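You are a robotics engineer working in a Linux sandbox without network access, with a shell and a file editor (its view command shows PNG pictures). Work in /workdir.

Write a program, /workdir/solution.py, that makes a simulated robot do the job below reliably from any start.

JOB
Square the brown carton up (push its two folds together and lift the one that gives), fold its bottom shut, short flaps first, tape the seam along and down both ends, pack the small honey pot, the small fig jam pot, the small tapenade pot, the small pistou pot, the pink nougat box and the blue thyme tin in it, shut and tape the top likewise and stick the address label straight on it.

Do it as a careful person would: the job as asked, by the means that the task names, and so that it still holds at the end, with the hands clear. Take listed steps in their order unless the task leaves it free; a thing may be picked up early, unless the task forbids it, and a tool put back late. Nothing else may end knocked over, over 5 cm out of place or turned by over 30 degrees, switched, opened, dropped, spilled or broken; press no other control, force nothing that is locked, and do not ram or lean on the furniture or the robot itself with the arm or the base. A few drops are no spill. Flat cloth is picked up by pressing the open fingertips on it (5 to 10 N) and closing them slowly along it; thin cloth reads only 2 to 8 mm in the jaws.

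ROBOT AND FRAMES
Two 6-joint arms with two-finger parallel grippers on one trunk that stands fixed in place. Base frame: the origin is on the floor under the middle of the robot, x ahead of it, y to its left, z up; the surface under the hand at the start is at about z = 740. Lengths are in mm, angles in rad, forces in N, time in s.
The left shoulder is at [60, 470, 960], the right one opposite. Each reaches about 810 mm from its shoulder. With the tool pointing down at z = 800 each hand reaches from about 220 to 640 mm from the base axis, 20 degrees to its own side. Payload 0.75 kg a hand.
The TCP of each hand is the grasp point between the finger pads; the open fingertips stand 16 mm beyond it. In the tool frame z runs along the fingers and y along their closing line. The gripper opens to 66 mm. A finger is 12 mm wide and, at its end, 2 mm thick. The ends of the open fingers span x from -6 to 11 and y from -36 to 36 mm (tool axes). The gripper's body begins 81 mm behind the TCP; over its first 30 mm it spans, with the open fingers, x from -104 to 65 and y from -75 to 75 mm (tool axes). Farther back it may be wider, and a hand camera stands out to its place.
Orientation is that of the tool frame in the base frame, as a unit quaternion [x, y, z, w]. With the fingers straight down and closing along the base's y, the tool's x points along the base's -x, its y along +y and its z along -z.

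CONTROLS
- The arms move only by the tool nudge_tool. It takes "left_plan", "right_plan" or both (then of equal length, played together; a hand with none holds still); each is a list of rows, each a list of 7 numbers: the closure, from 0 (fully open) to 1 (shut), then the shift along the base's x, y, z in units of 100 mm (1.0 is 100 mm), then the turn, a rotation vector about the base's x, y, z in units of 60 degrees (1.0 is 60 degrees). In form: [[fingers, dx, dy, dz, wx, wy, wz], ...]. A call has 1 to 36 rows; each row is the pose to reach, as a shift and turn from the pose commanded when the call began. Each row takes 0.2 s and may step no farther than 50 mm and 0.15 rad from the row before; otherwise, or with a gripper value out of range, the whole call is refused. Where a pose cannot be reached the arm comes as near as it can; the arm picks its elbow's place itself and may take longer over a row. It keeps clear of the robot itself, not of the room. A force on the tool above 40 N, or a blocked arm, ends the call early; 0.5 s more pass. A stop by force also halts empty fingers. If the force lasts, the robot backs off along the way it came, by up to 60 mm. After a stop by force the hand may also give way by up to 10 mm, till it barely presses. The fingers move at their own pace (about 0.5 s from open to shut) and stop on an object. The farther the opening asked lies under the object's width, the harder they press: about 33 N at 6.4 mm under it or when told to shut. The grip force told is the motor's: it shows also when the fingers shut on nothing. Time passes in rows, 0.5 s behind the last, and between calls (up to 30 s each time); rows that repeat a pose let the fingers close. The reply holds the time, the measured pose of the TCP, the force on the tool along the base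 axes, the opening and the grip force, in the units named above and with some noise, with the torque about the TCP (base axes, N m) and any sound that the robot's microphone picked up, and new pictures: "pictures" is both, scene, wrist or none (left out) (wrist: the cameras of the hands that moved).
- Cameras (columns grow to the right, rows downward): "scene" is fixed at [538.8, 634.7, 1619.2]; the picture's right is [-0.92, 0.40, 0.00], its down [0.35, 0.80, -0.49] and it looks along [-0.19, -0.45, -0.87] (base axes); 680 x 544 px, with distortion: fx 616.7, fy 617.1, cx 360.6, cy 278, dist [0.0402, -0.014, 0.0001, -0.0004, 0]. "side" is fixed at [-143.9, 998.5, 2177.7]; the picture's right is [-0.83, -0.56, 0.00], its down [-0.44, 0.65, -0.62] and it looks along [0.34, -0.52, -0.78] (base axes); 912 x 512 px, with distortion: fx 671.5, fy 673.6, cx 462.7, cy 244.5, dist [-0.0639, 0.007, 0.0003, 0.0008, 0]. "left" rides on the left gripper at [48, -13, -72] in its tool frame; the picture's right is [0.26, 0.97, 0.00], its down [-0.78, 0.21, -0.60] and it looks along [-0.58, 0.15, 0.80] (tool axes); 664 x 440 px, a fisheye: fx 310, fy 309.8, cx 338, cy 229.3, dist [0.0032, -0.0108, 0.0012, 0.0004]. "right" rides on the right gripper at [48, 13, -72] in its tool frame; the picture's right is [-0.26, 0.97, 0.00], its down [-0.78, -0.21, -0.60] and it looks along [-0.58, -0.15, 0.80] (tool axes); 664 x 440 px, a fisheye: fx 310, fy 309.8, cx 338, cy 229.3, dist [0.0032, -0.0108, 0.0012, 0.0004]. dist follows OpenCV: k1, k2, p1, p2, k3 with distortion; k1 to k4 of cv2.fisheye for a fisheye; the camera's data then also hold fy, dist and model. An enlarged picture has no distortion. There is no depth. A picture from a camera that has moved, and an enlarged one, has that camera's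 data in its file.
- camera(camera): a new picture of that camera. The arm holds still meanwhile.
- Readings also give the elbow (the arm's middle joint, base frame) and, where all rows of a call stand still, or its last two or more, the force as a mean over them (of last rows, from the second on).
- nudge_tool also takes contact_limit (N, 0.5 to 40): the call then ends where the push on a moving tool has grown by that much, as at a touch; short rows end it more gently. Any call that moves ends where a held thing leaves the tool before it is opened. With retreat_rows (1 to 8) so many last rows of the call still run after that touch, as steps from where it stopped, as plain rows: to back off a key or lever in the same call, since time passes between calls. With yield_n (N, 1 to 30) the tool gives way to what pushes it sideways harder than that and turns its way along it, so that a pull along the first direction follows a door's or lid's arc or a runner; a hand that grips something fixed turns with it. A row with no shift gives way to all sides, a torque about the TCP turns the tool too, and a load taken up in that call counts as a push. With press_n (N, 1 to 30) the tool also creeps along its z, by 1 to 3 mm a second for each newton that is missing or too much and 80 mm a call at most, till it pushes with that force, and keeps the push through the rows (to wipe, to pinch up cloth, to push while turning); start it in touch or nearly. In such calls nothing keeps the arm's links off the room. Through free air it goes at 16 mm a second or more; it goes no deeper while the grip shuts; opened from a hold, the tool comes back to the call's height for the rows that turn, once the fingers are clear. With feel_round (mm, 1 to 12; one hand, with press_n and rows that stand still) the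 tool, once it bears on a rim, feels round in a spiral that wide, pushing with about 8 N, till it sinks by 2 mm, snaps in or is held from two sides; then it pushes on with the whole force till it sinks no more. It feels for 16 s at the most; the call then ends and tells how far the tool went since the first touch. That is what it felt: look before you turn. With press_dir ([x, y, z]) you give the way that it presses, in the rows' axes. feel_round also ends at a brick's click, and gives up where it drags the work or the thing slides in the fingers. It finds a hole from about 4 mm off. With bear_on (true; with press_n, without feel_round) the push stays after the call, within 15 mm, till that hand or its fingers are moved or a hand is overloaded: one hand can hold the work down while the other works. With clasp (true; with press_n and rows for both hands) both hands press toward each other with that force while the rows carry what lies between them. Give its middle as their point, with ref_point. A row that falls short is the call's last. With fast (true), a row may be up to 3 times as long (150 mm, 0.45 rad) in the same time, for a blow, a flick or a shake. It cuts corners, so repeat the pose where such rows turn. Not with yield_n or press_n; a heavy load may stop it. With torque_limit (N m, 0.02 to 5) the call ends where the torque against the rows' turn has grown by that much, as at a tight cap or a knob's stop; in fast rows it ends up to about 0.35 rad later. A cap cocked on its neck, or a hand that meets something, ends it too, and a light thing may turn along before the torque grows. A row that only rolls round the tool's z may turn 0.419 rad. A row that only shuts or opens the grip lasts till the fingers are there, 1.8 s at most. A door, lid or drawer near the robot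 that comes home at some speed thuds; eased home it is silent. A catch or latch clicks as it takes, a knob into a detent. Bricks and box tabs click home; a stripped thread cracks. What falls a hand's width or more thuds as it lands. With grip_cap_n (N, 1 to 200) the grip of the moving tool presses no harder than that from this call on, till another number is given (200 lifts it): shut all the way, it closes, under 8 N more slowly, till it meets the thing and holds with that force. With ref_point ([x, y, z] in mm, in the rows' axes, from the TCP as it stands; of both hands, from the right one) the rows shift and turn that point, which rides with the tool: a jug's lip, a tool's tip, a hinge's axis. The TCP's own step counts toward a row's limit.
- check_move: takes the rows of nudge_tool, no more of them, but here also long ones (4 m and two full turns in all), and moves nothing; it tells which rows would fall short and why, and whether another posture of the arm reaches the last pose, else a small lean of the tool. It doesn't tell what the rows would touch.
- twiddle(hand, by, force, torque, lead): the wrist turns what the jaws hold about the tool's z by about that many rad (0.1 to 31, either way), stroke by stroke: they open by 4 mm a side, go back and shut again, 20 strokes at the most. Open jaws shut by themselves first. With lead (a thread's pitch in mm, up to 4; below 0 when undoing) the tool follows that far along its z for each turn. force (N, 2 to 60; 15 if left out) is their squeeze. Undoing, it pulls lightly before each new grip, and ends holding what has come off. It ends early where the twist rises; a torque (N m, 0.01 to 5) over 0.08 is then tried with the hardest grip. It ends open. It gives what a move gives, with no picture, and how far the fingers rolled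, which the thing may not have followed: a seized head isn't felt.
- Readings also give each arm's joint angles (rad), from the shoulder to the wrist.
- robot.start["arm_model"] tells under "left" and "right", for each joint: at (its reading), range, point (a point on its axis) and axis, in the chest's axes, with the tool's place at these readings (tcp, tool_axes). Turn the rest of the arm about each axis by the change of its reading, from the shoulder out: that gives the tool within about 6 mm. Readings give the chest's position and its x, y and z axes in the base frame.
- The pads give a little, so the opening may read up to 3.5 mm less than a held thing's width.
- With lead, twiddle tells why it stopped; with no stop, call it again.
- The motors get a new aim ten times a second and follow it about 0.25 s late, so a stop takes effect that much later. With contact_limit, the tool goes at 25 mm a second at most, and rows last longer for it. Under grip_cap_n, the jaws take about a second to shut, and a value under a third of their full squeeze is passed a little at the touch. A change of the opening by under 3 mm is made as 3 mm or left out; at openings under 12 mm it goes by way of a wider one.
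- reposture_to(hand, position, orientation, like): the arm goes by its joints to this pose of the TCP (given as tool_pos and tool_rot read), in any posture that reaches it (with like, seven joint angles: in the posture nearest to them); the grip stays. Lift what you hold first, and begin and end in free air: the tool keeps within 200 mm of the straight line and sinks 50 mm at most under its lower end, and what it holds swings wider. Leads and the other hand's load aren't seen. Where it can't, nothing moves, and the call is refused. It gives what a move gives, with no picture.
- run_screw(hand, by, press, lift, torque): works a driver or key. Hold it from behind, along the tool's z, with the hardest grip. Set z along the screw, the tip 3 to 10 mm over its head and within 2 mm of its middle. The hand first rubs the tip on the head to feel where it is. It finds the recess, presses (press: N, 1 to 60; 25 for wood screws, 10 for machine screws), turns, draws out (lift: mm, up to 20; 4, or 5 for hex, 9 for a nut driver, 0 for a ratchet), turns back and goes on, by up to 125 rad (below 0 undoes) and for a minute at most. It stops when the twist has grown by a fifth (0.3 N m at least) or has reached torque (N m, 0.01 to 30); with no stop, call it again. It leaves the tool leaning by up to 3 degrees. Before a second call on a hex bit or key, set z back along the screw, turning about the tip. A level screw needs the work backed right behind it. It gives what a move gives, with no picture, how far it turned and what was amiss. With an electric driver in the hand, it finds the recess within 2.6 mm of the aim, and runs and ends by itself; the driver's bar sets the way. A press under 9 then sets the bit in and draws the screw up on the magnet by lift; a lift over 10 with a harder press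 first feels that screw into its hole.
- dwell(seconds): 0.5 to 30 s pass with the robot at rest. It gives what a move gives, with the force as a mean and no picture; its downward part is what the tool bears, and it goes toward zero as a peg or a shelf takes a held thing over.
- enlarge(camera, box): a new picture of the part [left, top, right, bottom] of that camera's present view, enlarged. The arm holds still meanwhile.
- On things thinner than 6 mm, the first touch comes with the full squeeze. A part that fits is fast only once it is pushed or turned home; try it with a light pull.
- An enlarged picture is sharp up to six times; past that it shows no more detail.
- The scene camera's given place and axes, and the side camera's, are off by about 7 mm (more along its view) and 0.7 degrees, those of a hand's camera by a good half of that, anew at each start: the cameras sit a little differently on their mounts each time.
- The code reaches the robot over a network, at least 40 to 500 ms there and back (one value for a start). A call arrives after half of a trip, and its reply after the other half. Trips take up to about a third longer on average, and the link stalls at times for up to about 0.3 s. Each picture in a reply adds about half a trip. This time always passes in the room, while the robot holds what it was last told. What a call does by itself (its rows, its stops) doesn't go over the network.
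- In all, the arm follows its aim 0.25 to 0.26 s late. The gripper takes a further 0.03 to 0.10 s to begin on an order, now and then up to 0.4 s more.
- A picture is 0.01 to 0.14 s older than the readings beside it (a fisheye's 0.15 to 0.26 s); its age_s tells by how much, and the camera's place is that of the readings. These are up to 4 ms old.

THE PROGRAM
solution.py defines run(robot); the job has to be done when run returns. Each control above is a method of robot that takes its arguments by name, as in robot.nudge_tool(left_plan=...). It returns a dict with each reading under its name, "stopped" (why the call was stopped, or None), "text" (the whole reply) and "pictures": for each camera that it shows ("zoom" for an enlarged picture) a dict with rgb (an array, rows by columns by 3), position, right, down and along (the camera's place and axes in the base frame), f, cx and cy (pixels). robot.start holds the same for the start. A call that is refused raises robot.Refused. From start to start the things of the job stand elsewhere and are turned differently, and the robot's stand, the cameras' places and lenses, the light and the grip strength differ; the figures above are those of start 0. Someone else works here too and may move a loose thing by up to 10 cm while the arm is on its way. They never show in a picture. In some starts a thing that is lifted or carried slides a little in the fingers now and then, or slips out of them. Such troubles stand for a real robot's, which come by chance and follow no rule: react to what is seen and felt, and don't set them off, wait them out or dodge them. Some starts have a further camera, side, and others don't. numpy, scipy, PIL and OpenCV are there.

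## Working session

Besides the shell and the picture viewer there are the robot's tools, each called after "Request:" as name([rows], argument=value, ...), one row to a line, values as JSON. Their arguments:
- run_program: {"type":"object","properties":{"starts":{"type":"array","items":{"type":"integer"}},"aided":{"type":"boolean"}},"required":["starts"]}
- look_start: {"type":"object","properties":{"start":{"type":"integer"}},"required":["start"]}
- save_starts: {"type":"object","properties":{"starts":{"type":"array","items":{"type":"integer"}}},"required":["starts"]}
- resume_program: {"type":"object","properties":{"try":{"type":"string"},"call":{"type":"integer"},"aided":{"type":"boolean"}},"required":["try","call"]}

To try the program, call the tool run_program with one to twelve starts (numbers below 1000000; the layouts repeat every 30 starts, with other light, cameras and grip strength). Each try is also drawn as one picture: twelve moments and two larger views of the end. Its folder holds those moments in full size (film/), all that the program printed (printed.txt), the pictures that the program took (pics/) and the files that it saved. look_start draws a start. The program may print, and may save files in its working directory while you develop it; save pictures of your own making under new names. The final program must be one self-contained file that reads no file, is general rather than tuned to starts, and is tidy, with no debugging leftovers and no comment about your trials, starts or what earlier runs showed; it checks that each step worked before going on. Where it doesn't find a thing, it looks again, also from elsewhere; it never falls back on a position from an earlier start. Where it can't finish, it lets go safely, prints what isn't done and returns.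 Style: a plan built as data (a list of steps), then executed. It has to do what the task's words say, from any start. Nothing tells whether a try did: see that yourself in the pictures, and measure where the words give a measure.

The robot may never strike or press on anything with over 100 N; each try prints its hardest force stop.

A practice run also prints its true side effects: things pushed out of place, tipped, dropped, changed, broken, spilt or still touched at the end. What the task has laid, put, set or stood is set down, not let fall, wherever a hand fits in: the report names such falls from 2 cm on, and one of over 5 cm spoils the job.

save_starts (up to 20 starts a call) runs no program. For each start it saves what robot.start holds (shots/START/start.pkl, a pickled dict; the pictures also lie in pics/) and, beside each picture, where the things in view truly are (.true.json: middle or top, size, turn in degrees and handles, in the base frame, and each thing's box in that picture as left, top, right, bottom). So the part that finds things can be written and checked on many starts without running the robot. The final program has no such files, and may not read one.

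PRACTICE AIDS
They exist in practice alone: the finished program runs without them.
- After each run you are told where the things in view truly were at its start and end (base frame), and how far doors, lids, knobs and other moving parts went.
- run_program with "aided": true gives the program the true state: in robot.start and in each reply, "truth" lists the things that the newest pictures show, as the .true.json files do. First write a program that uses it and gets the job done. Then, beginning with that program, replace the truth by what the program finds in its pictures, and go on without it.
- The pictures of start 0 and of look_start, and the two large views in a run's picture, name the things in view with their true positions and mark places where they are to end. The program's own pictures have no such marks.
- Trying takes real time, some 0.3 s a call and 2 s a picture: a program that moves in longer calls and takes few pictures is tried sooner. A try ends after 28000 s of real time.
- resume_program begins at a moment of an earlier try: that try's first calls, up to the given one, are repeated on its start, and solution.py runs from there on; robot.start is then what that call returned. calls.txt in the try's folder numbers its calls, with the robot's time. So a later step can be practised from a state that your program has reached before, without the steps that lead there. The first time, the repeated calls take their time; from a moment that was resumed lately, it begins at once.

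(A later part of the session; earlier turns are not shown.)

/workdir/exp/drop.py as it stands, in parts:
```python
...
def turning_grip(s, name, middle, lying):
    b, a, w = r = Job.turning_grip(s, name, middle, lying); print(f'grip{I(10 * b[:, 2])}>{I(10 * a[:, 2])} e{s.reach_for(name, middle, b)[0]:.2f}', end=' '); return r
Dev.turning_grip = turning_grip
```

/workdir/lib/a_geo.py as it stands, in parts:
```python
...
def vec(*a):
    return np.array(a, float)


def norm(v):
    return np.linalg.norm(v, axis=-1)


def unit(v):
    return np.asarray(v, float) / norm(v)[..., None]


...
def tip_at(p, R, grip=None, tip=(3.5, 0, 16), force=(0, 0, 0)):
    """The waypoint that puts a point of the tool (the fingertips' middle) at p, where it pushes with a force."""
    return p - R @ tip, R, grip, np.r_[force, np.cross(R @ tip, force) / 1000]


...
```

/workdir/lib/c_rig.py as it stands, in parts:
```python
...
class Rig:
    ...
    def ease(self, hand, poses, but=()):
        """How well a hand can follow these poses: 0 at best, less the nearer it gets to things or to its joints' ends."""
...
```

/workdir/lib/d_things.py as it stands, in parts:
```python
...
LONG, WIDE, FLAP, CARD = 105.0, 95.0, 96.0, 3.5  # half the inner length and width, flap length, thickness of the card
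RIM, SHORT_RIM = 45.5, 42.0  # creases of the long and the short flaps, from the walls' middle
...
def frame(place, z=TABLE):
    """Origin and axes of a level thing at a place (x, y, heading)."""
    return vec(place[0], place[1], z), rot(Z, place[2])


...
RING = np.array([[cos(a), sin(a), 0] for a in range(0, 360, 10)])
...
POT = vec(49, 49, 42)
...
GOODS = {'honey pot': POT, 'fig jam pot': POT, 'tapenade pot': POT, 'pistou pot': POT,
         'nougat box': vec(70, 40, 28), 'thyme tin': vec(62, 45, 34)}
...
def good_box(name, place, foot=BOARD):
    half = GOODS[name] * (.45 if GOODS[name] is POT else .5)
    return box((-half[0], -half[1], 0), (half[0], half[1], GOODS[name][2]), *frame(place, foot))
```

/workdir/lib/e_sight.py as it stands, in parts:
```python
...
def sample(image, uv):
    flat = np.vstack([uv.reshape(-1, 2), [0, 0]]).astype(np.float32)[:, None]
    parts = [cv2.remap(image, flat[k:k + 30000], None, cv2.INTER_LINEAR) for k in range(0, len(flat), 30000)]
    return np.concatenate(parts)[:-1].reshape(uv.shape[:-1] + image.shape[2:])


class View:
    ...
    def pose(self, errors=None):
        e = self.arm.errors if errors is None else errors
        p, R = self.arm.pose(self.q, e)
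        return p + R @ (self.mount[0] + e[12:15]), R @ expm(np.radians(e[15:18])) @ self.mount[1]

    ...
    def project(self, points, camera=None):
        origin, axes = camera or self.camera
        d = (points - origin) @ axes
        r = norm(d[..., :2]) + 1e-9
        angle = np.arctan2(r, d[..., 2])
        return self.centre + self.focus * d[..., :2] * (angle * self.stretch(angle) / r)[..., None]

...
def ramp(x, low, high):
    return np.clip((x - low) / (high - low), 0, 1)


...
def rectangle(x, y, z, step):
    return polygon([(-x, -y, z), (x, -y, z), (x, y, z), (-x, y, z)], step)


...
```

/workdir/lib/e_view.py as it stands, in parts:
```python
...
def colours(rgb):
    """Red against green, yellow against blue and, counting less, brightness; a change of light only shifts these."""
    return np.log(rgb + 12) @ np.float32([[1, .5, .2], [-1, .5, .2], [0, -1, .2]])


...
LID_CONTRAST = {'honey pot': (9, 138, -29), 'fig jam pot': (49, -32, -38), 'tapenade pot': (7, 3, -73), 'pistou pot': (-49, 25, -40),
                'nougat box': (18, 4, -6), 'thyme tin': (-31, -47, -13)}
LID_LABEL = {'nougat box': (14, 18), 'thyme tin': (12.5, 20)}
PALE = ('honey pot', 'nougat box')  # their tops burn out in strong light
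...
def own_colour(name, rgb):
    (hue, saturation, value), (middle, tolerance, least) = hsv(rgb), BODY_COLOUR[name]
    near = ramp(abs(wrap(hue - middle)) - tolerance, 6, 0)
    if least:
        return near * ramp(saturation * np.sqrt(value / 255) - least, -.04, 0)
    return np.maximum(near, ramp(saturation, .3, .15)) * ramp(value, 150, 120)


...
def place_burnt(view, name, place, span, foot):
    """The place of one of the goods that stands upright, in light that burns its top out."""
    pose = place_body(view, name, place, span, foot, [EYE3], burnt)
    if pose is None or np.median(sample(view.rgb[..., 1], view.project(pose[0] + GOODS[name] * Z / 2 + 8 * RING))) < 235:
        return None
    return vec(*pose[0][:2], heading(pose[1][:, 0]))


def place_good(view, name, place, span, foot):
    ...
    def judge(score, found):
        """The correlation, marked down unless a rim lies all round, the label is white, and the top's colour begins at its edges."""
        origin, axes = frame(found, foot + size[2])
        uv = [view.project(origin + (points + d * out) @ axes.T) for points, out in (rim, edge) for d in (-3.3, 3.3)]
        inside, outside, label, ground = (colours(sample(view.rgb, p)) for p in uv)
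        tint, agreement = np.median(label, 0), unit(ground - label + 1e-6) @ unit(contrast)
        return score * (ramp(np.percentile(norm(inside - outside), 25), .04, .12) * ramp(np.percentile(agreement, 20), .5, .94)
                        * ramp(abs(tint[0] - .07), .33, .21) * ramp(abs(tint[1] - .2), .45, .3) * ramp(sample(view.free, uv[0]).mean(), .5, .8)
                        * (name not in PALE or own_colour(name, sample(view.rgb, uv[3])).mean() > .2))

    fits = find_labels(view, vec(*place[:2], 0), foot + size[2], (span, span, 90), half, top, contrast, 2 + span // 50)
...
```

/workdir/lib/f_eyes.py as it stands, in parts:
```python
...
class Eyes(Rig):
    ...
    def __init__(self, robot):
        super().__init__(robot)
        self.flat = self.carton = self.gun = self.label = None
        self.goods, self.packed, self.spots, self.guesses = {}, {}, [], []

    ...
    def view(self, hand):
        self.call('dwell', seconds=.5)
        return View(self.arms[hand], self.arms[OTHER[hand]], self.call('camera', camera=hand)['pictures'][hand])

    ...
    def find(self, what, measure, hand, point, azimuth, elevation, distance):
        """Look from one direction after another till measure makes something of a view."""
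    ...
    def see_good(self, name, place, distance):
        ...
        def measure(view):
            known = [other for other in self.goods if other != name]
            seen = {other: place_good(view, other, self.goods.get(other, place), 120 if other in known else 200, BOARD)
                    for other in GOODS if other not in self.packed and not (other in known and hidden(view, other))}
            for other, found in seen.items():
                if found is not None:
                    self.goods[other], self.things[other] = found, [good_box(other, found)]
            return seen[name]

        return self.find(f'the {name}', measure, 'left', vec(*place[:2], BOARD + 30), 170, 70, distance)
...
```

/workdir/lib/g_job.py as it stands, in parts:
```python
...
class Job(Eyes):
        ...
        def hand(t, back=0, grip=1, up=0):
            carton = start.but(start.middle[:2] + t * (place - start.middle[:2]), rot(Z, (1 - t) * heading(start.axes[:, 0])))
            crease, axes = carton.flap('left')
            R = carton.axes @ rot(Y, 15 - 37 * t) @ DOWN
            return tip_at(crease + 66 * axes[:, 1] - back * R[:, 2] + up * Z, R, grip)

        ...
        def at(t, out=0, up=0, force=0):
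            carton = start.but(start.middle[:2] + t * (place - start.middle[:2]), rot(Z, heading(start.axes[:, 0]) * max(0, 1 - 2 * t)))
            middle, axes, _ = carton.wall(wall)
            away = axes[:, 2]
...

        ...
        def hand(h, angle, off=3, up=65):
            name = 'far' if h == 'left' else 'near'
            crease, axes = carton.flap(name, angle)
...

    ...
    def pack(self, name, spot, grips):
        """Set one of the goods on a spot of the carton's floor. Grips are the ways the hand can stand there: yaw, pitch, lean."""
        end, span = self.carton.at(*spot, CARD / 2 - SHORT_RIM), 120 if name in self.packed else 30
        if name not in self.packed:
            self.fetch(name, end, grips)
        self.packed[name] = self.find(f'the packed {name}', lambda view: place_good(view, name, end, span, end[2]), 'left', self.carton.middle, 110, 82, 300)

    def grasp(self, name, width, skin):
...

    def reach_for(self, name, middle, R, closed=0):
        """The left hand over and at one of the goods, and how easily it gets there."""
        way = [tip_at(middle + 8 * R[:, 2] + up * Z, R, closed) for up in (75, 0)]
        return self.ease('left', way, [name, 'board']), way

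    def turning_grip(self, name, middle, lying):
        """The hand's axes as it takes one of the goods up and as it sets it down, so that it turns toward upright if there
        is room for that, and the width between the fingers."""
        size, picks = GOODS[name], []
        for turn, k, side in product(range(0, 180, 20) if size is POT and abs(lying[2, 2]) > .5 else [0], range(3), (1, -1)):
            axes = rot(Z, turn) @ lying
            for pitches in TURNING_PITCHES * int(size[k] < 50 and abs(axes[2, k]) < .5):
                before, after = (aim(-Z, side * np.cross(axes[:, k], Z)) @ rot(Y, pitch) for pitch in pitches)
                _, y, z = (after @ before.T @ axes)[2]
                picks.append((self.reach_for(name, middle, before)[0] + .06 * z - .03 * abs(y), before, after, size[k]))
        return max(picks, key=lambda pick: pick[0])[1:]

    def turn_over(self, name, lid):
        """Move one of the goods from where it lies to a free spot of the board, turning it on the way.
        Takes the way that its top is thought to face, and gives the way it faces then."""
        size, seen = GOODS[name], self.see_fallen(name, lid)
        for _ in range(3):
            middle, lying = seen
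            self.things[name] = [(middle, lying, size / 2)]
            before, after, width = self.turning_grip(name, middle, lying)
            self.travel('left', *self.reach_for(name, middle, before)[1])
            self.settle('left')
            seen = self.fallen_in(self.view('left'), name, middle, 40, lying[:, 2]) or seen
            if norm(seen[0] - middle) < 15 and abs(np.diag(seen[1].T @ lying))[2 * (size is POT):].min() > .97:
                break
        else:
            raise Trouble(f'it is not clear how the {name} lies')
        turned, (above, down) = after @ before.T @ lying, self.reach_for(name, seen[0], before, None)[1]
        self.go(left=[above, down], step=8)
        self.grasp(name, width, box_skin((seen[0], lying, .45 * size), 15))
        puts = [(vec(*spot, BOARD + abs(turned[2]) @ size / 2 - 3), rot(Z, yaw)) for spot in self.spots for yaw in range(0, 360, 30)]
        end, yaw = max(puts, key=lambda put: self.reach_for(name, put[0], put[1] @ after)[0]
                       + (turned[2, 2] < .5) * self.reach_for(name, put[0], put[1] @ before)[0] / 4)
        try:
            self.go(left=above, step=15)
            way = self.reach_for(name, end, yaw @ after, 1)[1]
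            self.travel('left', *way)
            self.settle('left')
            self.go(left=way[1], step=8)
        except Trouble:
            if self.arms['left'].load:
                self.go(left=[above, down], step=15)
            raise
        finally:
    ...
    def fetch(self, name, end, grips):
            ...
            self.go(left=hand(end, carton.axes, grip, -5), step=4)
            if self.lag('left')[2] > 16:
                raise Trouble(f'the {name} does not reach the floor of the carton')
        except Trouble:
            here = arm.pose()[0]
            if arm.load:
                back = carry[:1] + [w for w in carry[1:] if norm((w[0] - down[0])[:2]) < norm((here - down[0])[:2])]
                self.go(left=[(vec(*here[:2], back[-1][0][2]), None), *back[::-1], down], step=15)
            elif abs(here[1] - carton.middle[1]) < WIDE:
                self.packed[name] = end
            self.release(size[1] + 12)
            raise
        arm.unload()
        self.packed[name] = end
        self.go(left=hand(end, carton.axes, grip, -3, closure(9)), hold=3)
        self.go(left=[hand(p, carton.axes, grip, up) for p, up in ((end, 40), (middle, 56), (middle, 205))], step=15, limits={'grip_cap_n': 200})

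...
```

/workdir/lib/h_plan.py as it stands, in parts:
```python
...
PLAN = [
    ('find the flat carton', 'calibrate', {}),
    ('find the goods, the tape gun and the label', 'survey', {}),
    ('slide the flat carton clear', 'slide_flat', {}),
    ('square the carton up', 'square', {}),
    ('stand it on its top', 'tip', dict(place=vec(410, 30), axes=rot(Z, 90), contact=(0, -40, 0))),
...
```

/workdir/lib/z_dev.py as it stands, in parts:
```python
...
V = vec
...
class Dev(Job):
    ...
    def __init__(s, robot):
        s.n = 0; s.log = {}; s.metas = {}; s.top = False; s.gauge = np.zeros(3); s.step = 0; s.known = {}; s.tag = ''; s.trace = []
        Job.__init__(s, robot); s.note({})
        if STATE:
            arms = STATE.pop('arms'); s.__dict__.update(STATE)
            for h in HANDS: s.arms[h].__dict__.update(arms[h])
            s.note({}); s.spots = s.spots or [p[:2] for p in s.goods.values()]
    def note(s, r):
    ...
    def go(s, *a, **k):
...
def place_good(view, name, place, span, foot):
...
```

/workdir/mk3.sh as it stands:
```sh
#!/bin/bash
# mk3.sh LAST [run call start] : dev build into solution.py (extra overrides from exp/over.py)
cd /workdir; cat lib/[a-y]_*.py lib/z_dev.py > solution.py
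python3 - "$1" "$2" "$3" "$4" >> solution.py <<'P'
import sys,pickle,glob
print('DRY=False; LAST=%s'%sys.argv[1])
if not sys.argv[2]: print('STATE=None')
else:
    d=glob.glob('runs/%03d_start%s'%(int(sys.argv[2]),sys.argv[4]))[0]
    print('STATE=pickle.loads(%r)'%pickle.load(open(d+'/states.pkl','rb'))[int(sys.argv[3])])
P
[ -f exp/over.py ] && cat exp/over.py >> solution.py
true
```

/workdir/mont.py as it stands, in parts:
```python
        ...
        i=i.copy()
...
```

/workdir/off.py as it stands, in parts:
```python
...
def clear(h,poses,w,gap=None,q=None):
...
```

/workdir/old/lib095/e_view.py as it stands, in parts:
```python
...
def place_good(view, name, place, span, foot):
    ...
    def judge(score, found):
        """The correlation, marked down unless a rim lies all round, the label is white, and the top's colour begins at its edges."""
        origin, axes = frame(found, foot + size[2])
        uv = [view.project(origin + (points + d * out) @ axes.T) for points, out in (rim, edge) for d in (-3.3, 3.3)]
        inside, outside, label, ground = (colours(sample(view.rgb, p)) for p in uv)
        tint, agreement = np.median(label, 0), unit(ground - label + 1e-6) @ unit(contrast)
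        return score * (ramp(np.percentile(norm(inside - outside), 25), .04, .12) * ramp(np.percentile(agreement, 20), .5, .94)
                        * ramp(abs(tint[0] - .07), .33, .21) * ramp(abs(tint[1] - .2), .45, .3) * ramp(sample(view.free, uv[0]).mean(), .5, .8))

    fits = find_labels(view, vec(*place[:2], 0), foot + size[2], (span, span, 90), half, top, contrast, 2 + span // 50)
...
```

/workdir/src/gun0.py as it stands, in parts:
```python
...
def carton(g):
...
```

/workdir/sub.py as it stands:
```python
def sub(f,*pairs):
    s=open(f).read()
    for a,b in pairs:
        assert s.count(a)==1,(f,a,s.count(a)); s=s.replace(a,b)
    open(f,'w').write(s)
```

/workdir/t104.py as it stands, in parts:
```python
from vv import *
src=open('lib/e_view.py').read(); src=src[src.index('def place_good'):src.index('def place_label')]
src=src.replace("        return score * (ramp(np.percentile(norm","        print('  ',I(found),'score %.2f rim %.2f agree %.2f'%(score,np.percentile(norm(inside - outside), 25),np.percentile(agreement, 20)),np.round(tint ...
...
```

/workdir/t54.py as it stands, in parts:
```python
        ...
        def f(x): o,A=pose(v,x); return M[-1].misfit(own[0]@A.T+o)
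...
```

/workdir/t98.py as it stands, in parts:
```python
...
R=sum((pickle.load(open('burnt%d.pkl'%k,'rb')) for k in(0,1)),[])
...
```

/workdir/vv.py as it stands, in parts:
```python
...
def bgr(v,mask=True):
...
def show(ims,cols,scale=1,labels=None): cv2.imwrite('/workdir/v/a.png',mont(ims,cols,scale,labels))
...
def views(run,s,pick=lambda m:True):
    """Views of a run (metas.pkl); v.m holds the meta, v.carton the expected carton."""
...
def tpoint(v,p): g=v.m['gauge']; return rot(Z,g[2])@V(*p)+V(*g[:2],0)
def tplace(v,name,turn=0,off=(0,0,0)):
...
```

Request:
resume_program(try="092_start5029", call=284, aided=true)

```text
start 5029: the program ran to its end; ended at 797 s after 149 calls; force stops 0; side effects: pc honey was dropped, not set down; picture: runs/106_start5029/film.png
truly, at the start (base frame, mm): brown carton middle [421.0, 94.0, 742.0], turned -81.0 degrees; small honey pot middle [502.0, 315.0, 769.0], turned 172.0 degrees; brown carton inside top [382.0, 88.0, 838.0], turned -81.0 degrees; small fig jam pot middle [415.0, 326.0, 769.0], turned 172.0 degrees; small tapenade pot middle [513.0, 396.0, 769.0], turned 172.0 degrees; small pistou pot middle [426.0, 408.0, 769.0], turned 172.0 degrees; pink nougat box middle [524.0, 477.0, 762.0], turned 172.0 degrees; blue thyme tin middle [437.0, 489.0, 765.0], turned 172.0 degrees; address label middle [498.0, -314.0, 815.0], turned -90.0 degrees; brown carton left bottom flap middle [331.0, 91.0, 749.0], turned to 0.0 degrees (shut 90.0, open 0.0); brown carton front bottom flap middle [329.0, 80.0, 742.0], turned to 0.0 degrees (shut 90.0, open 0.0); brown carton back bottom flap middle [358.0, -108.0, 752.0], turned to 0.0 degrees (shut 90.0, open 0.0); brown carton left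 wall middle [420.0, 104.0, 749.0], turned to 2.0 degrees (shut 90.0, open 0.0); brown carton right bottom flap middle [363.0, -117.0, 745.0], turned to -0.0 degrees (shut 90.0, open 0.0); brown carton back wall middle [450.0, -93.0, 752.0], turned to 178.0 degrees (shut 90.0, open 0.0); brown carton right wall middle [452.0, -104.0, 745.0], turned to 2.0 degrees (shut 90.0, open 0.0)
truly, at the end (base frame, mm): brown carton middle [400.0, 167.0, 787.0], turned -2.0 degrees; small honey pot middle [516.0, 217.0, 765.0], turned 179.0 degrees; brown carton inside top [397.0, 71.0, 748.0], turned -2.0 degrees; small fig jam pot middle [415.0, 326.0, 769.0], turned 172.0 degrees; small tapenade pot middle [464.0, 40.0, 768.0], turned 70.0 degrees; small pistou pot middle [426.0, 408.0, 769.0], turned 172.0 degrees; pink nougat box middle [524.0, 477.0, 762.0], turned 172.0 degrees; blue thyme tin middle [437.0, 489.0, 765.0], turned 172.0 degrees; address label middle [498.0, -314.0, 815.0], turned -90.0 degrees; brown carton front top flap middle [400.0, 166.0, 881.0], turned to 1.1 degrees (shut 90.0, open 0.0); red tape gun middle [422.0, -450.0, 769.0], turned 1.0 degrees; label feeder middle [526.0, -314.0, 777.0], turned -90.0 degrees; preserves board middle [469.0, 402.0, 744.0], turned 172.0 degrees; brown carton left top flap middle [292.0, 73.0, 877.0], turned to 0.0 degrees (shut 90.0, open 0.0); brown carton back top flap middle [398.0, -26.0, 881.0], turned to 0.2 degrees (shut 90.0, open 0.0); brown carton right top flap middle [505.0, 67.0, 877.0], turned to 1.1 degrees (shut 90.0, open 0.0)
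truly, parts that move: brown carton left bottom flap turns from 90 (shut) to 0 (open) degrees: 0 at the start, 0 to 89.9 on the way, 89.9 at the end; brown carton front bottom flap turns from 90 (shut) to 0 (open) degrees: 0 at the start, 0 to 90.1 on the way, 90.1 at the end; brown carton back bottom flap turns from 90 (shut) to 0 (open) degrees: 0 at the start, 0 to 90.1 on the way, 90.1 at the end; brown carton left wall turns from 90 (shut) to 0 (open) degrees: 2 at the start, 2 to 88.7 on the way, 88.7 at the end; brown carton right bottom flap turns from 90 (shut) to 0 (open) degrees: -0 at the start, -0 to 89.9 on the way, 89.9 at the end; brown carton back wall turns from 90 (shut) to 0 (open) degrees: 178 at the start, 91.3 to 178 on the way, 91.3 at the end; brown carton right wall turns from 90 (shut) to 0 (open) degrees: 2 at the start, 2 to 88.7 on the way, 88.7 at the end; brown carton front top flap turns from 90 (shut) to 0 (open) degrees: 1.2 at the start, 1.1 to 1.2 on the way, 1.1 at the end
15#284 Could not pack the honey pot: dropped [516,217,765]t90.
(honey pot err [-3,179,0] #308) (honey pot err [-2,178,0] #313) (honey pot unseen #325) (honey pot unseen #328) (honey pot unseen #331) (honey pot unseen #334) (honey pot unseen #337) (honey pot unseen #340) (honey pot unseen #343) Could not pack the honey pot: the packed honey pot is not to be seen.
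(honey pot unseen #353) (honey pot unseen #356) (honey pot unseen #359) (honey pot unseen #362) (honey pot unseen #365) (honey pot unseen #368) (honey pot unseen #371) Could not pack the honey pot: the packed honey pot is not to be seen.
(honey pot unseen #381) (honey pot unseen #384) (honey pot unseen #387) (honey pot unseen #390) (honey pot unseen #393) (honey pot unseen #396) (honey pot unseen #399) Could not pack the honey pot: the packed honey pot is not to be seen.
(honey pot unseen #409) (honey pot unseen #412) (honey pot unseen #415) (honey pot unseen #418) (honey pot unseen #421) (honey pot unseen #424) (honey pot unseen #427) Could not pack the honey pot: the packed honey pot is not to be seen.
GAVE UP 15 427
```

```bash
cd /workdir && cat > t113.py <<'E'
from vv import *
G=place_good.__globals__; fo=G['place_burnt']; used=[]
def spy(*a): used.append(1); return fo(*a)
G['place_burnt']=spy; ims=[]
for v in views(106,5029,lambda m:m['tag']=='good'):
    for a in v.m['asked']:
        if a[1]=='honey pot' and 300<v.n<326:
            used.clear(); f=place_good(v,*a[1:]); print(v.n,a[3],f,'burnt' if used else 'label')
            if f is not None:
                p=V(*f[:2],780); w=int(310*70/norm(p-v.camera[0])); ims.append(cv2.resize(cv2.getRectSubPix(bgr(v,False),(2*w,2*w),tuple(v.project(p))),(240,240)))
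show(ims,4,1)
E
python3 t113.py
```

```text
308 200 [514.8 395.3   0. ] burnt
313 30 [516.3 394.1  -0. ] burnt
325 30 None burnt
```

View /workdir/v/a.png

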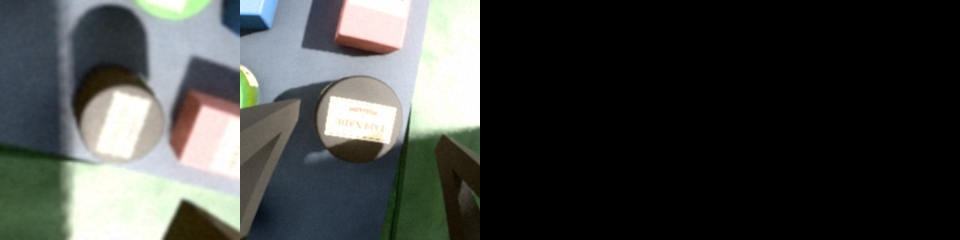

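```bash
cd /workdir && python3 - <<'E'
from sub import sub
sub('lib/e_view.py',("np.median(sample(view.rgb[..., 1], view.project(pose[0] + GOODS[name] * Z / 2 + 8 * RING))) < 235","np.median(sample(view.rgb[..., :2].min(-1), view.project(pose[0] + GOODS[name] * Z / 2 + 18 * RING))) < 225"))
sub('lib/f_eyes.py',("""            for other, found in seen.items():
                if found is not None:
                    self.goods[other], self.things[other] = found, [good_box(other, found)]
            return seen[name]
""","""            seen = {other: found for other, found in seen.items() if found is not None}
            seen = {other: found for other, found in seen.items()
                    if other not in PALE or sum(norm((found - p)[:2]) < 30 for p in seen.values()) == 1}
            for other, found in seen.items():
                self.goods[other], self.things[other] = found, [good_box(other, found)]
            return seen.get(name)
"""))
E
export OMP_NUM_THREADS=1; python3 t113.py;  python3 t97.py 0 & python3 t97.py 1; wait; python3 t98.py
```

```text
308 200 None burnt
313 30 None burnt
325 30 None burnt
1 honey  wide 45: l45 b0 f45 | hover 19: l19 b0 f19 | in 19: l19 b0 f19
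1 nougat wide 62: l53 b4 f57 | hover 22: l20 b0 f20 | in 20: l19 b0 f19
1.01 honey  wide 37: l7 b19[(10,0),(9,0),(9,0),(9,0)] f26[(10,0),(9,0),(9,0),(9,0)] | hover 0: l0 b0 f0 | in 0: l0 b0 f0
1.01 nougat wide 37: l0 b29[(11,2),(11,4),(11,1),(11,3)] f29[(11,2),(11,4),(11,1),(11,3)] | hover 0: l0 b0 f0 | in 0: l0 b0 f0
1.5 honey  wide 45: l33[(119,0)] b7[(81,0)] f40[(81,0),(119,0)] | hover 19: l16 b0 f16 | in 19: l19 b0 f19
1.5 nougat wide 62: l1 b38 f39 | hover 22: l1 b19[(20,90)] f20[(20,90)] | in 20: l5 b13 f18
time 0.8736071751586029Traceback (most recent call last):
  File "/workdir/t113.py", line 11, in <module>
    show(ims,4,1)
    ~~~~^^^^^^^^^
  File "/workdir/vv.py", line 19, in show
    def show(ims,cols,scale=1,labels=None): cv2.imwrite('/workdir/v/a.png',mont(ims,cols,scale,labels))
                                                                           ~~~~^^^^^^^^^^^^^^^^^^^^^^^
  File "/workdir/mont.py", line 4, in mont
    h=max(i.shape[0] for i in ims); w=max(i.shape[1] for i in ims)
ValueError: max() iterable argument is empty
```

```bash
cd /workdir && python3 - <<'E'
from sub import sub
sub('lib/g_job.py',("""        end, span = self.carton.at(*spot, CARD / 2 - SHORT_RIM), 120 if name in self.packed else 30
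        if name not in self.packed:
            self.fetch(name, end, grips)
        self.packed[name] = self.find(f'the packed {name}', lambda view: place_good(view, name, end, span, end[2]), 'left', self.carton.middle, 110, 82, 300)
""","""        end = self.carton.at(*spot, CARD / 2 - SHORT_RIM)

        def see_inside(span):
            self.find(f'the packed {name}', lambda view: place_good(view, name, end, span, end[2]), 'left', self.carton.middle, 110, 82, 300)

        if name in self.packed:
            with suppress(Trouble):
                return see_inside(120)
            self.packed.remove(name)
        self.fetch(name, end, grips)
        see_inside(30)
"""),("""            elif abs(here[1] - carton.middle[1]) < WIDE:
                self.packed[name] = end
""","""            elif abs(here[1] - carton.middle[1]) < WIDE + 40:
                self.packed.add(name)
"""),("""        self.packed[name] = end
        self.go(left=hand(end""","""        self.packed.add(name)
        self.go(left=hand(end"""))
sub('lib/f_eyes.py',("self.goods, self.packed, self.spots, self.guesses = {}, {}, [], []","self.goods, self.packed, self.spots, self.guesses = {}, set(), [], []"))
sub('lib/z_dev.py',("s.note({}); s.spots =","s.note({}); s.packed = set(s.packed); s.spots ="))
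E
grep -n "packed" lib/*.py | cut -c1-150; ./mk3.sh 21 92 284 5029
```

```text
lib/f_eyes.py:73:        self.goods, self.packed, self.spots, self.guesses = {}, set(), [], []
lib/f_eyes.py:191:        """Find one of the goods near a place, and note where the others are that are not packed yet."""
lib/f_eyes.py:198:                    for other in GOODS if other not in self.packed and not (other in known and hidden(view, other))}
lib/g_job.py:499:            self.find(f'the packed {name}', lambda view: place_good(view, name, end, span, end[2]), 'left', self.carton.middle, 110, 
lib/g_job.py:501:        if name in self.packed:
lib/g_job.py:504:            self.packed.remove(name)
lib/g_job.py:641:                self.packed.add(name)
lib/g_job.py:645:        self.packed.add(name)
lib/i_run.py:10:    print('The carton is packed, taped and labelled.')
lib/z_dev.py:15:            s.note({}); s.packed = set(s.packed); s.spots = s.spots or [p[:2] for p in s.goods.values()]
```

Request:
resume_program(try="092_start5029", call=284, aided=true)

```text
start 5029: the program crashed; ended at 642 s after 37 calls; force stops 0; side effects: pc honey was dropped, not set down; picture: runs/107_start5029/film.png
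truly, at the start (base frame, mm): brown carton middle [421.0, 94.0, 742.0], turned -81.0 degrees; small honey pot middle [502.0, 315.0, 769.0], turned 172.0 degrees; brown carton inside top [382.0, 88.0, 838.0], turned -81.0 degrees; small fig jam pot middle [415.0, 326.0, 769.0], turned 172.0 degrees; small tapenade pot middle [513.0, 396.0, 769.0], turned 172.0 degrees; small pistou pot middle [426.0, 408.0, 769.0], turned 172.0 degrees; pink nougat box middle [524.0, 477.0, 762.0], turned 172.0 degrees; blue thyme tin middle [437.0, 489.0, 765.0], turned 172.0 degrees; address label middle [498.0, -314.0, 815.0], turned -90.0 degrees; brown carton left bottom flap middle [331.0, 91.0, 749.0], turned to 0.0 degrees (shut 90.0, open 0.0); brown carton front bottom flap middle [329.0, 80.0, 742.0], turned to 0.0 degrees (shut 90.0, open 0.0); brown carton back bottom flap middle [358.0, -108.0, 752.0], turned to 0.0 degrees (shut 90.0, open 0.0); brown carton left wall middle [420.0, 104.0, 749.0], turned to 2.0 degrees (shut 90.0, open 0.0); brown carton right bottom flap middle [363.0, -117.0, 745.0], turned to -0.0 degrees (shut 90.0, open 0.0); brown carton back wall middle [450.0, -93.0, 752.0], turned to 178.0 degrees (shut 90.0, open 0.0); brown carton right wall middle [452.0, -104.0, 745.0], turned to 2.0 degrees (shut 90.0, open 0.0)
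truly, at the end (base frame, mm): brown carton middle [404.0, 159.0, 787.0], turned -3.0 degrees; small honey pot middle [468.0, 188.0, 761.0], turned -136.0 degrees; brown carton inside top [398.0, 63.0, 748.0], turned -3.0 degrees; small fig jam pot middle [415.0, 326.0, 769.0], turned 172.0 degrees; small tapenade pot middle [513.0, 396.0, 769.0], turned 172.0 degrees; small pistou pot middle [426.0, 408.0, 769.0], turned 172.0 degrees; pink nougat box middle [524.0, 477.0, 762.0], turned 172.0 degrees; blue thyme tin middle [437.0, 489.0, 765.0], turned 172.0 degrees; address label middle [498.0, -314.0, 815.0], turned -90.0 degrees; brown carton front top flap middle [404.0, 158.0, 881.0], turned to 1.1 degrees (shut 90.0, open 0.0); brown carton right top flap middle [506.0, 56.0, 877.0], turned to 1.1 degrees (shut 90.0, open 0.0); brown carton front bottom flap middle [401.0, 111.0, 742.0], turned to 90.1 degrees (shut 90.0, open 0.0); brown carton right wall middle [507.0, 56.0, 787.0], turned to 88.7 degrees (shut 90.0, open 0.0); brown carton right bottom flap middle [459.0, 58.0, 746.0], turned to 89.9 degrees (shut 90.0, open 0.0); brown carton left bottom flap middle [342.0, 67.0, 746.0], turned to 89.9 degrees (shut 90.0, open 0.0); brown carton left top flap middle [293.0, 69.0, 877.0], turned to 0.0 degrees (shut 90.0, open 0.0)
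truly, parts that move: brown carton left bottom flap turns from 90 (shut) to 0 (open) degrees: 0 at the start, 0 to 89.9 on the way, 89.9 at the end; brown carton front bottom flap turns from 90 (shut) to 0 (open) degrees: 0 at the start, 0 to 90.1 on the way, 90.1 at the end; brown carton back bottom flap turns from 90 (shut) to 0 (open) degrees: 0 at the start, 0 to 90.1 on the way, 90.1 at the end; brown carton left wall turns from 90 (shut) to 0 (open) degrees: 2 at the start, 2 to 88.7 on the way, 88.7 at the end; brown carton right bottom flap turns from 90 (shut) to 0 (open) degrees: -0 at the start, -0 to 89.9 on the way, 89.9 at the end; brown carton back wall turns from 90 (shut) to 0 (open) degrees: 178 at the start, 91.3 to 178 on the way, 91.3 at the end; brown carton right wall turns from 90 (shut) to 0 (open) degrees: 2 at the start, 2 to 88.7 on the way, 88.7 at the end; brown carton front top flap turns from 90 (shut) to 0 (open) degrees: 1.2 at the start, 1.1 to 1.2 on the way, 1.1 at the end
15#284 Could not pack the honey pot: dropped [468,188,761]t180.

 TURN [468,188,761]t180 <280#311 -> (honey pot unseen #314) <280#314 [-3,6,8][0,0,-10]> <40#317 [-1,0,0][0,0,10]> grip[-1,-7,-7]>[-1,-7,-7] e-0.00 <40#321 -> Traceback (most recent call last):
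  File "<frozen runpy>", line 203, in _run_module_as_main
  File "<frozen runpy>", line 88, in _run_code
  File "solution.py", line 2236, in run
    if not g.attempt(*PLAN[g.step]):
           ~~~~~~~~~^^^^^^^^^^^^^^^
  File "solution.py", line 1344, in attempt
    getattr(self, method)(**args)
    ~~~~~~~~~~~~~~~~~~~~~^^^^^^^^
  File "solution.py", line 1818, in pack
    self.fetch(name, end, grips)
    ~~~~~~~~~~^^^^^^^^^^^^^^^^^^
  File "solution.py", line 1923, in fetch
    self.turn_over(name, Z)
    ~~~~~~~~~~~~~~^^^^^^^^^
  File "solution.py", line 2257, in turn_over
    print('\n TURN', tell(s, name), end=' '); r = Job.turn_over(s, name, lid); print('->', tell(s, name), I(10 * r), f'#{s.n}'); return r
                                                  ~~~~~~~~~~~~~^^^^^^^^^^^^^^
  File "solution.py", line 1869, in turn_over
    turned, (above, down) = after @ before.T @ lying, self.reach_for(name, seen[0], before, None)[1]
                                                      ~~~~~~~~~~~~~~^^^^^^^^^^^^^^^^^^^^^^^^^^^^^
  File "solution.py", line 1840, in reach_for
    return self.ease('left', way, [name, 'board']), way
           ~~~~~~~~~^^^^^^^^^^^^^^^^^^^^^^^^^^^^^^
  File "solution.py", line 355, in ease
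    room = arm.room(Q, self.obstacles(but=('table', *but)), 66 * (1 - poses[0][2])).min()
                                                                  ~~^~~~~~~~~~~~~
TypeError: unsupported operand type(s) for -: 'int' and 'NoneType'
```

```bash
cd /workdir && cat > t113.py <<'E'
from vv import *
G=place_good.__globals__; fo=G['place_burnt']; used=[]
def spy(*a): used.append(1); return fo(*a)
G['place_burnt']=spy; ims=[]; L=[]
for v in views(int(sys.argv[1]),int(sys.argv[2]),lambda m:m.get('asked')):
    for a in v.m['asked']:
        if a[0]=='good' and a[1].startswith(sys.argv[3]) and int(sys.argv[4])<v.n<int(sys.argv[5]):
            used.clear(); f=place_good(v,*a[1:]); print(v.n,a[3],f,'burnt' if used else 'label')
            p=tplace(v,a[1])
            if p is not None:
                p=V(*p[:2],770); w=int(310*60/norm(p-v.camera[0])); ims.append(cv2.resize(cv2.getRectSubPix(bgr(v,False),(2*w,2*w),tuple(v.project(p))),(200,200))); L.append(str(v.n))
show(ims,6,1,L)
E
python3 t113.py 107 5029 honey 295 330
```

```text
308 200 [467.3 187.1   0. ] label
314 30 None burnt
317 30 [468.9 182.8   0. ] label
```

View /workdir/v/a.png

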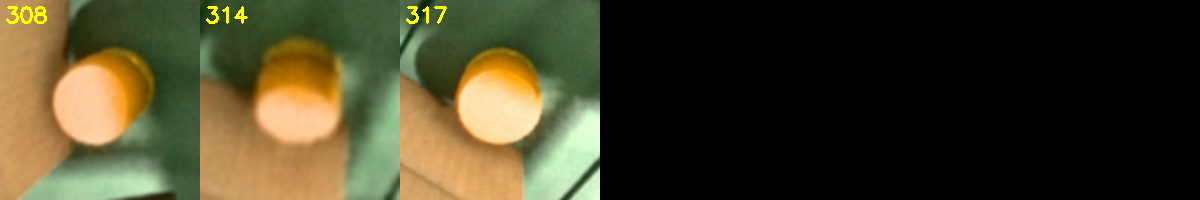

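```bash
cd /workdir && cat > t114.py <<'E'
from vv import *
def contrast(v,name,f,foot):
    size,half,c=GOODS[name],LID_LABEL.get(name,(18.5,10.5)),LID_CONTRAST[name]
    edge=rectangle(*half,0,3)[[0,2]]; edge=edge[:,edge[1,:,int(size is POT)]!=0]; o,A=frame(f,foot+size[2])
    l,g=(colours(sample(v.rgb,v.project(o+(edge[0]+d*edge[1])@A.T))) for d in(-3.3,3.3))
    return np.percentile((g-l)@unit(c),20)/norm(V(*c))*100
G=place_good.__globals__; G['place_burnt']=lambda *a:None; fl=G['find_labels']; last=[]
def spy(*a): last[:]=fl(*a); return last
G['find_labels']=spy; R={}
part=int(sys.argv[1])
D=[d for d in sorted(glob.glob('runs/*_start*')) if int(d[5:8]) in(85,92,99,100,107) and os.path.exists(d+'/metas.pkl')]
for d in D[part::2]:
    run,s=int(d[5:8]),int(d.split('start')[1])
    for v in views(run,s,lambda m:m.get('asked')):
        A=[a for a in v.m['asked'] if a[0]=='good']
        if v.m['step'] in(16,17,18,19) and len(A)>1: continue
        for _,name,place,span,foot in A:
            f=place_good(v,name,place,span,foot)
            if f is None: continue
            sc,p=min(last,key=lambda o:norm(V(*o[1][:2])-f[:2])); c=contrast(v,name,p,foot)
            if run==107 and name=='honey pot': print(v.n,round(sc,2),round(c,2))
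            else: R.setdefault(name,[]).append((sc,c))
for n,r in R.items(): r=np.array(r); print(n,len(r),'score',np.sort(r[:,0])[:5].round(2).tolist(),'contrast',np.sort(r[:,1])[:6].round(2).tolist())
E
export OMP_NUM_THREADS=1; python3 t114.py 0 > t0.log & python3 t114.py 1 > t1.log; wait; cat t0.log t1.log
```

```text
honey pot 45 score [0.52, 0.53, 0.66, 0.78, 0.84] contrast [0.01, 0.1, 0.1, 0.12, 0.13, 0.13]
fig jam pot 47 score [0.66, 0.69, 0.78, 0.79, 0.82] contrast [0.11, 0.13, 0.34, 0.39, 0.45, 0.56]
tapenade pot 44 score [0.72, 0.73, 0.74, 0.75, 0.76] contrast [0.18, 0.23, 0.25, 0.27, 0.31, 0.33]
pistou pot 39 score [0.72, 0.75, 0.76, 0.82, 0.84] contrast [0.17, 0.27, 0.5, 0.54, 0.56, 0.62]
nougat box 42 score [0.47, 0.48, 0.52, 0.56, 0.57] contrast [0.21, 0.21, 0.33, 0.47, 0.48, 0.48]
thyme tin 50 score [0.52, 0.63, 0.67, 0.69, 0.71] contrast [0.01, 0.19, 0.23, 0.27, 0.27, 0.27]
287 0.92 0.91
292 0.95 1.13
308 0.55 0.05
317 0.53 0.06
honey pot 49 score [0.61, 0.61, 0.67, 0.68, 0.69] contrast [0.02, 0.02, 0.03, 0.03, 0.03, 0.03]
fig jam pot 66 score [0.68, 0.69, 0.71, 0.73, 0.73] contrast [0.11, 0.12, 0.14, 0.17, 0.17, 0.17]
tapenade pot 74 score [0.71, 0.73, 0.73, 0.74, 0.74] contrast [0.1, 0.12, 0.12, 0.14, 0.16, 0.16]
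pistou pot 64 score [0.69, 0.71, 0.74, 0.74, 0.74] contrast [0.12, 0.16, 0.16, 0.18, 0.19, 0.19]
nougat box 35 score [0.56, 0.61, 0.62, 0.66, 0.69] contrast [0.19, 0.22, 0.22, 0.33, 0.44, 0.45]
thyme tin 74 score [0.63, 0.64, 0.67, 0.68, 0.69] contrast [0.04, 0.07, 0.07, 0.09, 0.1, 0.1]
```

```bash
cd /workdir && python3 - <<'E'
from sub import sub
sub('lib/e_view.py',("""        tint, agreement = np.median(label, 0), unit(ground - label + 1e-6) @ unit(contrast)
""","""        tint, agreement = np.median(label, 0), unit(ground - label + 1e-6) @ unit(contrast)
        if name in PALE and (own_colour(name, sample(view.rgb, uv[3])).mean() < .2
                             or np.percentile((ground - label) @ unit(contrast), 20) < .0009 * norm(vec(*contrast))):
            return 0
"""),(""" * ramp(sample(view.free, uv[0]).mean(), .5, .8)
                        * (name not in PALE or own_colour(name, sample(view.rgb, uv[3])).mean() > .2))
""",""" * ramp(sample(view.free, uv[0]).mean(), .5, .8))
"""))
sub('lib/g_job.py',("self.reach_for(name, seen[0], before, None)[1]","self.reach_for(name, seen[0], before, None)"),
("""    def reach_for(self, name, middle, R, closed=0):
        \"\"\"The left hand over and at one of the goods, and how easily it gets there.\"\"\"
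        way = [tip_at(middle + 8 * R[:, 2] + up * Z, R, closed) for up in (75, 0)]
        return self.ease('left', way, [name, 'board']), way
""","""    def reach_for(self, middle, R, closed=0):
        \"\"\"The left hand over and at one of the goods.\"\"\"
        return [tip_at(middle + 8 * R[:, 2] + up * Z, R, closed) for up in (75, 0)]

    def ease_at(self, name, middle, R):
        return self.ease('left', self.reach_for(middle, R), [name, 'board'])
"""),("self.reach_for(name, middle, before)[0]","self.ease_at(name, middle, before)"),("*self.reach_for(name, middle, before)[1])","*self.reach_for(middle, before))"),
("self.reach_for(name, seen[0], before, None)","self.reach_for(seen[0], before, None)"),("self.reach_for(name, put[0], put[1] @ after)[0]","self.ease_at(name, put[0], put[1] @ after)"),
("self.reach_for(name, put[0], put[1] @ before)[0]","self.ease_at(name, put[0], put[1] @ before)"),("self.reach_for(name, end, yaw @ after, 1)[1]","self.reach_for(end, yaw @ after, 1)"))
sub('exp/drop.py',("s.reach_for(name, middle, b)[0]","s.ease_at(name, middle, b)"))
E
export OMP_NUM_THREADS=1; python3 t113.py 107 5029 honey 295 330;  python3 t97.py 0 & python3 t97.py 1; wait; python3 t98.py; (echo SEED=1; cat exp/drop.py) > exp/over.py; ./mk3.sh 21 92 284 5029
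```

```text
308 200 None burnt
314 30 None burnt
317 30 None burnt
1 honey  wide 45: l45 b0 f45 | hover 19: l19 b0 f19 | in 19: l19 b0 f19
1 nougat wide 62: l53 b4 f57 | hover 22: l20 b0 f20 | in 20: l19 b0 f19
1.01 honey  wide 37: l0 b26[(10,0),(9,0),(9,0),(9,0)] f26[(10,0),(9,0),(9,0),(9,0)] | hover 0: l0 b0 f0 | in 0: l0 b0 f0
1.01 nougat wide 37: l0 b29[(11,2),(11,4),(11,1),(11,3)] f29[(11,2),(11,4),(11,1),(11,3)] | hover 0: l0 b0 f0 | in 0: l0 b0 f0
1.5 honey  wide 45: l26 b13[(81,0)] f39[(81,0)] | hover 19: l14 b0 f14 | in 19: l19 b0 f19
1.5 nougat wide 62: l1 b38 f39 | hover 22: l1 b19[(20,90)] f20[(20,90)] | in 20: l5 b13 f18
time 0.9194132174764361
```

Request:
resume_program(try="092_start5029", call=284, aided=true)

```text
start 5029: the program ran to its end; ended at 978 s after 230 calls; force stops 1, the hardest at 40 N; side effects: pc tapenade was dropped, not set down; picture: runs/108_start5029/film.png
truly, at the start (base frame, mm): brown carton middle [421.0, 94.0, 742.0], turned -81.0 degrees; small honey pot middle [502.0, 315.0, 769.0], turned 172.0 degrees; brown carton inside top [382.0, 88.0, 838.0], turned -81.0 degrees; small fig jam pot middle [415.0, 326.0, 769.0], turned 172.0 degrees; small tapenade pot middle [513.0, 396.0, 769.0], turned 172.0 degrees; small pistou pot middle [426.0, 408.0, 769.0], turned 172.0 degrees; pink nougat box middle [524.0, 477.0, 762.0], turned 172.0 degrees; blue thyme tin middle [437.0, 489.0, 765.0], turned 172.0 degrees; address label middle [498.0, -314.0, 815.0], turned -90.0 degrees; brown carton left bottom flap middle [331.0, 91.0, 749.0], turned to 0.0 degrees (shut 90.0, open 0.0); brown carton front bottom flap middle [329.0, 80.0, 742.0], turned to 0.0 degrees (shut 90.0, open 0.0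); brown carton back bottom flap middle [358.0, -108.0, 752.0], turned to 0.0 degrees (shut 90.0, open 0.0); brown carton left wall middle [420.0, 104.0, 749.0], turned to 2.0 degrees (shut 90.0, open 0.0); brown carton right bottom flap middle [363.0, -117.0, 745.0], turned to -0.0 degrees (shut 90.0, open 0.0); brown carton back wall middle [450.0, -93.0, 752.0], turned to 178.0 degrees (shut 90.0, open 0.0); brown carton right wall middle [452.0, -104.0, 745.0], turned to 2.0 degrees (shut 90.0, open 0.0)
truly, at the end (base frame, mm): brown carton middle [397.0, 170.0, 787.0], turned 0.0 degrees; small honey pot middle [464.0, 17.0, 772.0], turned -116.0 degrees; small fig jam pot middle [469.0, 105.0, 768.0], turned -127.0 degrees; small tapenade pot middle [416.0, 203.0, 765.0], turned 86.0 degrees; small pistou pot middle [426.0, 408.0, 769.0], turned 172.0 degrees; pink nougat box middle [524.0, 477.0, 762.0], turned 172.0 degrees; blue thyme tin middle [437.0, 489.0, 765.0], turned 172.0 degrees; address label middle [498.0, -314.0, 815.0], turned -90.0 degrees; brown carton front top flap middle [397.0, 169.0, 881.0], turned to 1.2 degrees (shut 90.0, open 0.0); red tape gun middle [422.0, -450.0, 769.0], turned 1.0 degrees; preserves board middle [469.0, 402.0, 744.0], turned 172.0 degrees; label feeder middle [526.0, -314.0, 777.0], turned -90.0 degrees; brown carton left top flap middle [292.0, 72.0, 877.0], turned to -0.0 degrees (shut 90.0, open 0.0); brown carton right top flap middle [505.0, 73.0, 877.0], turned to 1.1 degrees (shut 90.0, open 0.0); brown carton back top flap middle [402.0, -24.0, 881.0], turned to 0.1 degrees (shut 90.0, open 0.0); brown carton left wall middle [293.0, 72.0, 787.0], turned to 88.7 degrees (shut 90.0, open 0.0)
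truly, parts that move: brown carton left bottom flap turns from 90 (shut) to 0 (open) degrees: 0 at the start, 0 to 89.9 on the way, 89.9 at the end; brown carton front bottom flap turns from 90 (shut) to 0 (open) degrees: 0 at the start, 0 to 90.1 on the way, 90.1 at the end; brown carton back bottom flap turns from 90 (shut) to 0 (open) degrees: 0 at the start, 0 to 90.1 on the way, 90.1 at the end; brown carton left wall turns from 90 (shut) to 0 (open) degrees: 2 at the start, 2 to 88.7 on the way, 88.7 at the end; brown carton right bottom flap turns from 90 (shut) to 0 (open) degrees: -0 at the start, -0 to 89.9 on the way, 89.9 at the end; brown carton back wall turns from 90 (shut) to 0 (open) degrees: 178 at the start, 91.3 to 178 on the way, 91.3 at the end; brown carton right wall turns from 90 (shut) to 0 (open) degrees: 2 at the start, 2 to 88.7 on the way, 88.7 at the end; brown carton front top flap turns from 90 (shut) to 0 (open) degrees: 1.2 at the start, 1.2 to 6.9 on the way, 1.2 at the end
15#284 Could not pack the honey pot: dropped [489,224,765]t90.
#311 STOPPED Could not pack the honey pot: a move was stopped: stopped in row 1 (left hand): the force on the tool passed its limit at 40 N (the readings are from after the stop); the commanded pose is now the measured one.

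 TURN [489,224,765]t90 <280#325 [-4,3,7][-1,-10,0]> <40#328 [0,-1,-1][-1,-10,0]> grip[-1,-3,-9]>[-1,-3,-9] e-0.00 <40#333 [-1,-1,-1][-1,-10,0]> -> [504,312,773]t90 [-4,9,0] #342
Could not pack the honey pot: the honey pot stood too near other things.
(honey pot err [-2,-6,0] #352) (honey pot err [-2,-5,0] #357) 16#369 Could not pack the fig jam pot: dropped [434,247,761]t0.
(fig jam pot err [-5,2,0] #393) 17#411 Could not pack the tapenade pot: dropped [416,203,765]t90.
(tapenade pot err [3,6,0] #436) (tapenade pot unseen #441) Could not pack the tapenade pot: the tapenade pot is not where it was.
(tapenade pot unseen #457) Could not pack the tapenade pot: the fingers did not get round the tapenade pot.
(tapenade pot unseen #468) (tapenade pot err [93,10,0] #471) (tapenade pot unseen #476) Could not pack the tapenade pot: the tapenade pot is not where it was.

 TURN [416,203,765]t90 <280#489 [-21,201,7][10,2,0]> <40#492 -> <40#495 -> <40#498 -> (tapenade pot unseen #501) <40#501 [-31,198,4][0,0,-10]> grip[6,2,-8]>[-7,-2,-7] e-0.06 <40#505 -> Could not pack the tapenade pot: the hand missed the tapenade pot.
GAVE UP 17 508
```

```bash
cd /workdir; sed -n '295,345p' runs/108_start5029/calls.txt | cut -c1-110 | awk '{printf "%s | ", $0} NR%3==0{print ""}' | cut -c1-260; cat > t115.py <<'E'
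# t115.py RUN S first last : all views w/ truth crop of the current good
from vv import *
ims=[];L=[]
for v in views(int(sys.argv[1]),int(sys.argv[2]),lambda m:m.get('asked')):
    if not int(sys.argv[3])<=v.n<=int(sys.argv[4]): continue
    name=PLAN[v.m['step']][2]['name']; t=[t for n,t in v.m['truth'].items() if n.endswith(name)]
    if not t: continue
    p=tpoint(v,t[0]['centre']); w=int(310*65/norm(p-v.camera[0])); ims.append(cv2.resize(cv2.getRectSubPix(bgr(v,True),(2*w,2*w),tuple(v.project(p))),(180,180))); L.append(f'{v.n}{v.tag[0]}')
show(ims,8,1,L)
E
python3 t115.py 108 5029 295 510
```

```text
295 599.3 s nudge_tool | 296 602.1 s dwell | 297 603.6 s nudge_tool | 
298 605.0 s nudge_tool | 299 606.0 s nudge_tool | 300 607.3 s nudge_tool | 
301 608.3 s nudge_tool | 302 610.3 s reposture_to | 303 611.8 s nudge_tool | 
304 613.0 s dwell | 305 613.3 s camera | 306 615.3 s reposture_to | 
307 616.6 s dwell | 308 616.8 s camera | 309 622.8 s reposture_to | 
310 624.0 s nudge_tool | 311 625.3 s nudge_tool | 312 627.0 s dwell | 
313 628.4 s nudge_tool | 314 631.2 s nudge_tool | 315 632.6 s nudge_tool | 
316 633.6 s nudge_tool | 317 635.7 s reposture_to | 318 637.0 s dwell | 
319 637.2 s camera | 320 639.4 s reposture_to | 321 640.7 s dwell | 
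322 640.9 s camera | 323 644.5 s reposture_to | 324 645.7 s dwell | 
325 646.0 s camera | 326 649.5 s reposture_to | 327 650.8 s dwell | 
328 651.0 s camera | 329 655.7 s reposture_to | 330 657.6 s reposture_to | 
331 658.5 s nudge_tool | 332 659.8 s dwell | 333 660.1 s camera | 
334 664.6 s nudge_tool | 335 667.6 s nudge_tool | 336 669.9 s nudge_tool | 
337 672.1 s reposture_to | 338 673.6 s reposture_to | 339 674.6 s nudge_tool | 
340 677.3 s nudge_tool | 341 678.9 s nudge_tool | 342 680.7 s nudge_tool | 
343 682.0 s nudge_tool | 344 683.8 s nudge_tool | 345 685.2 s nudge_tool | 
```

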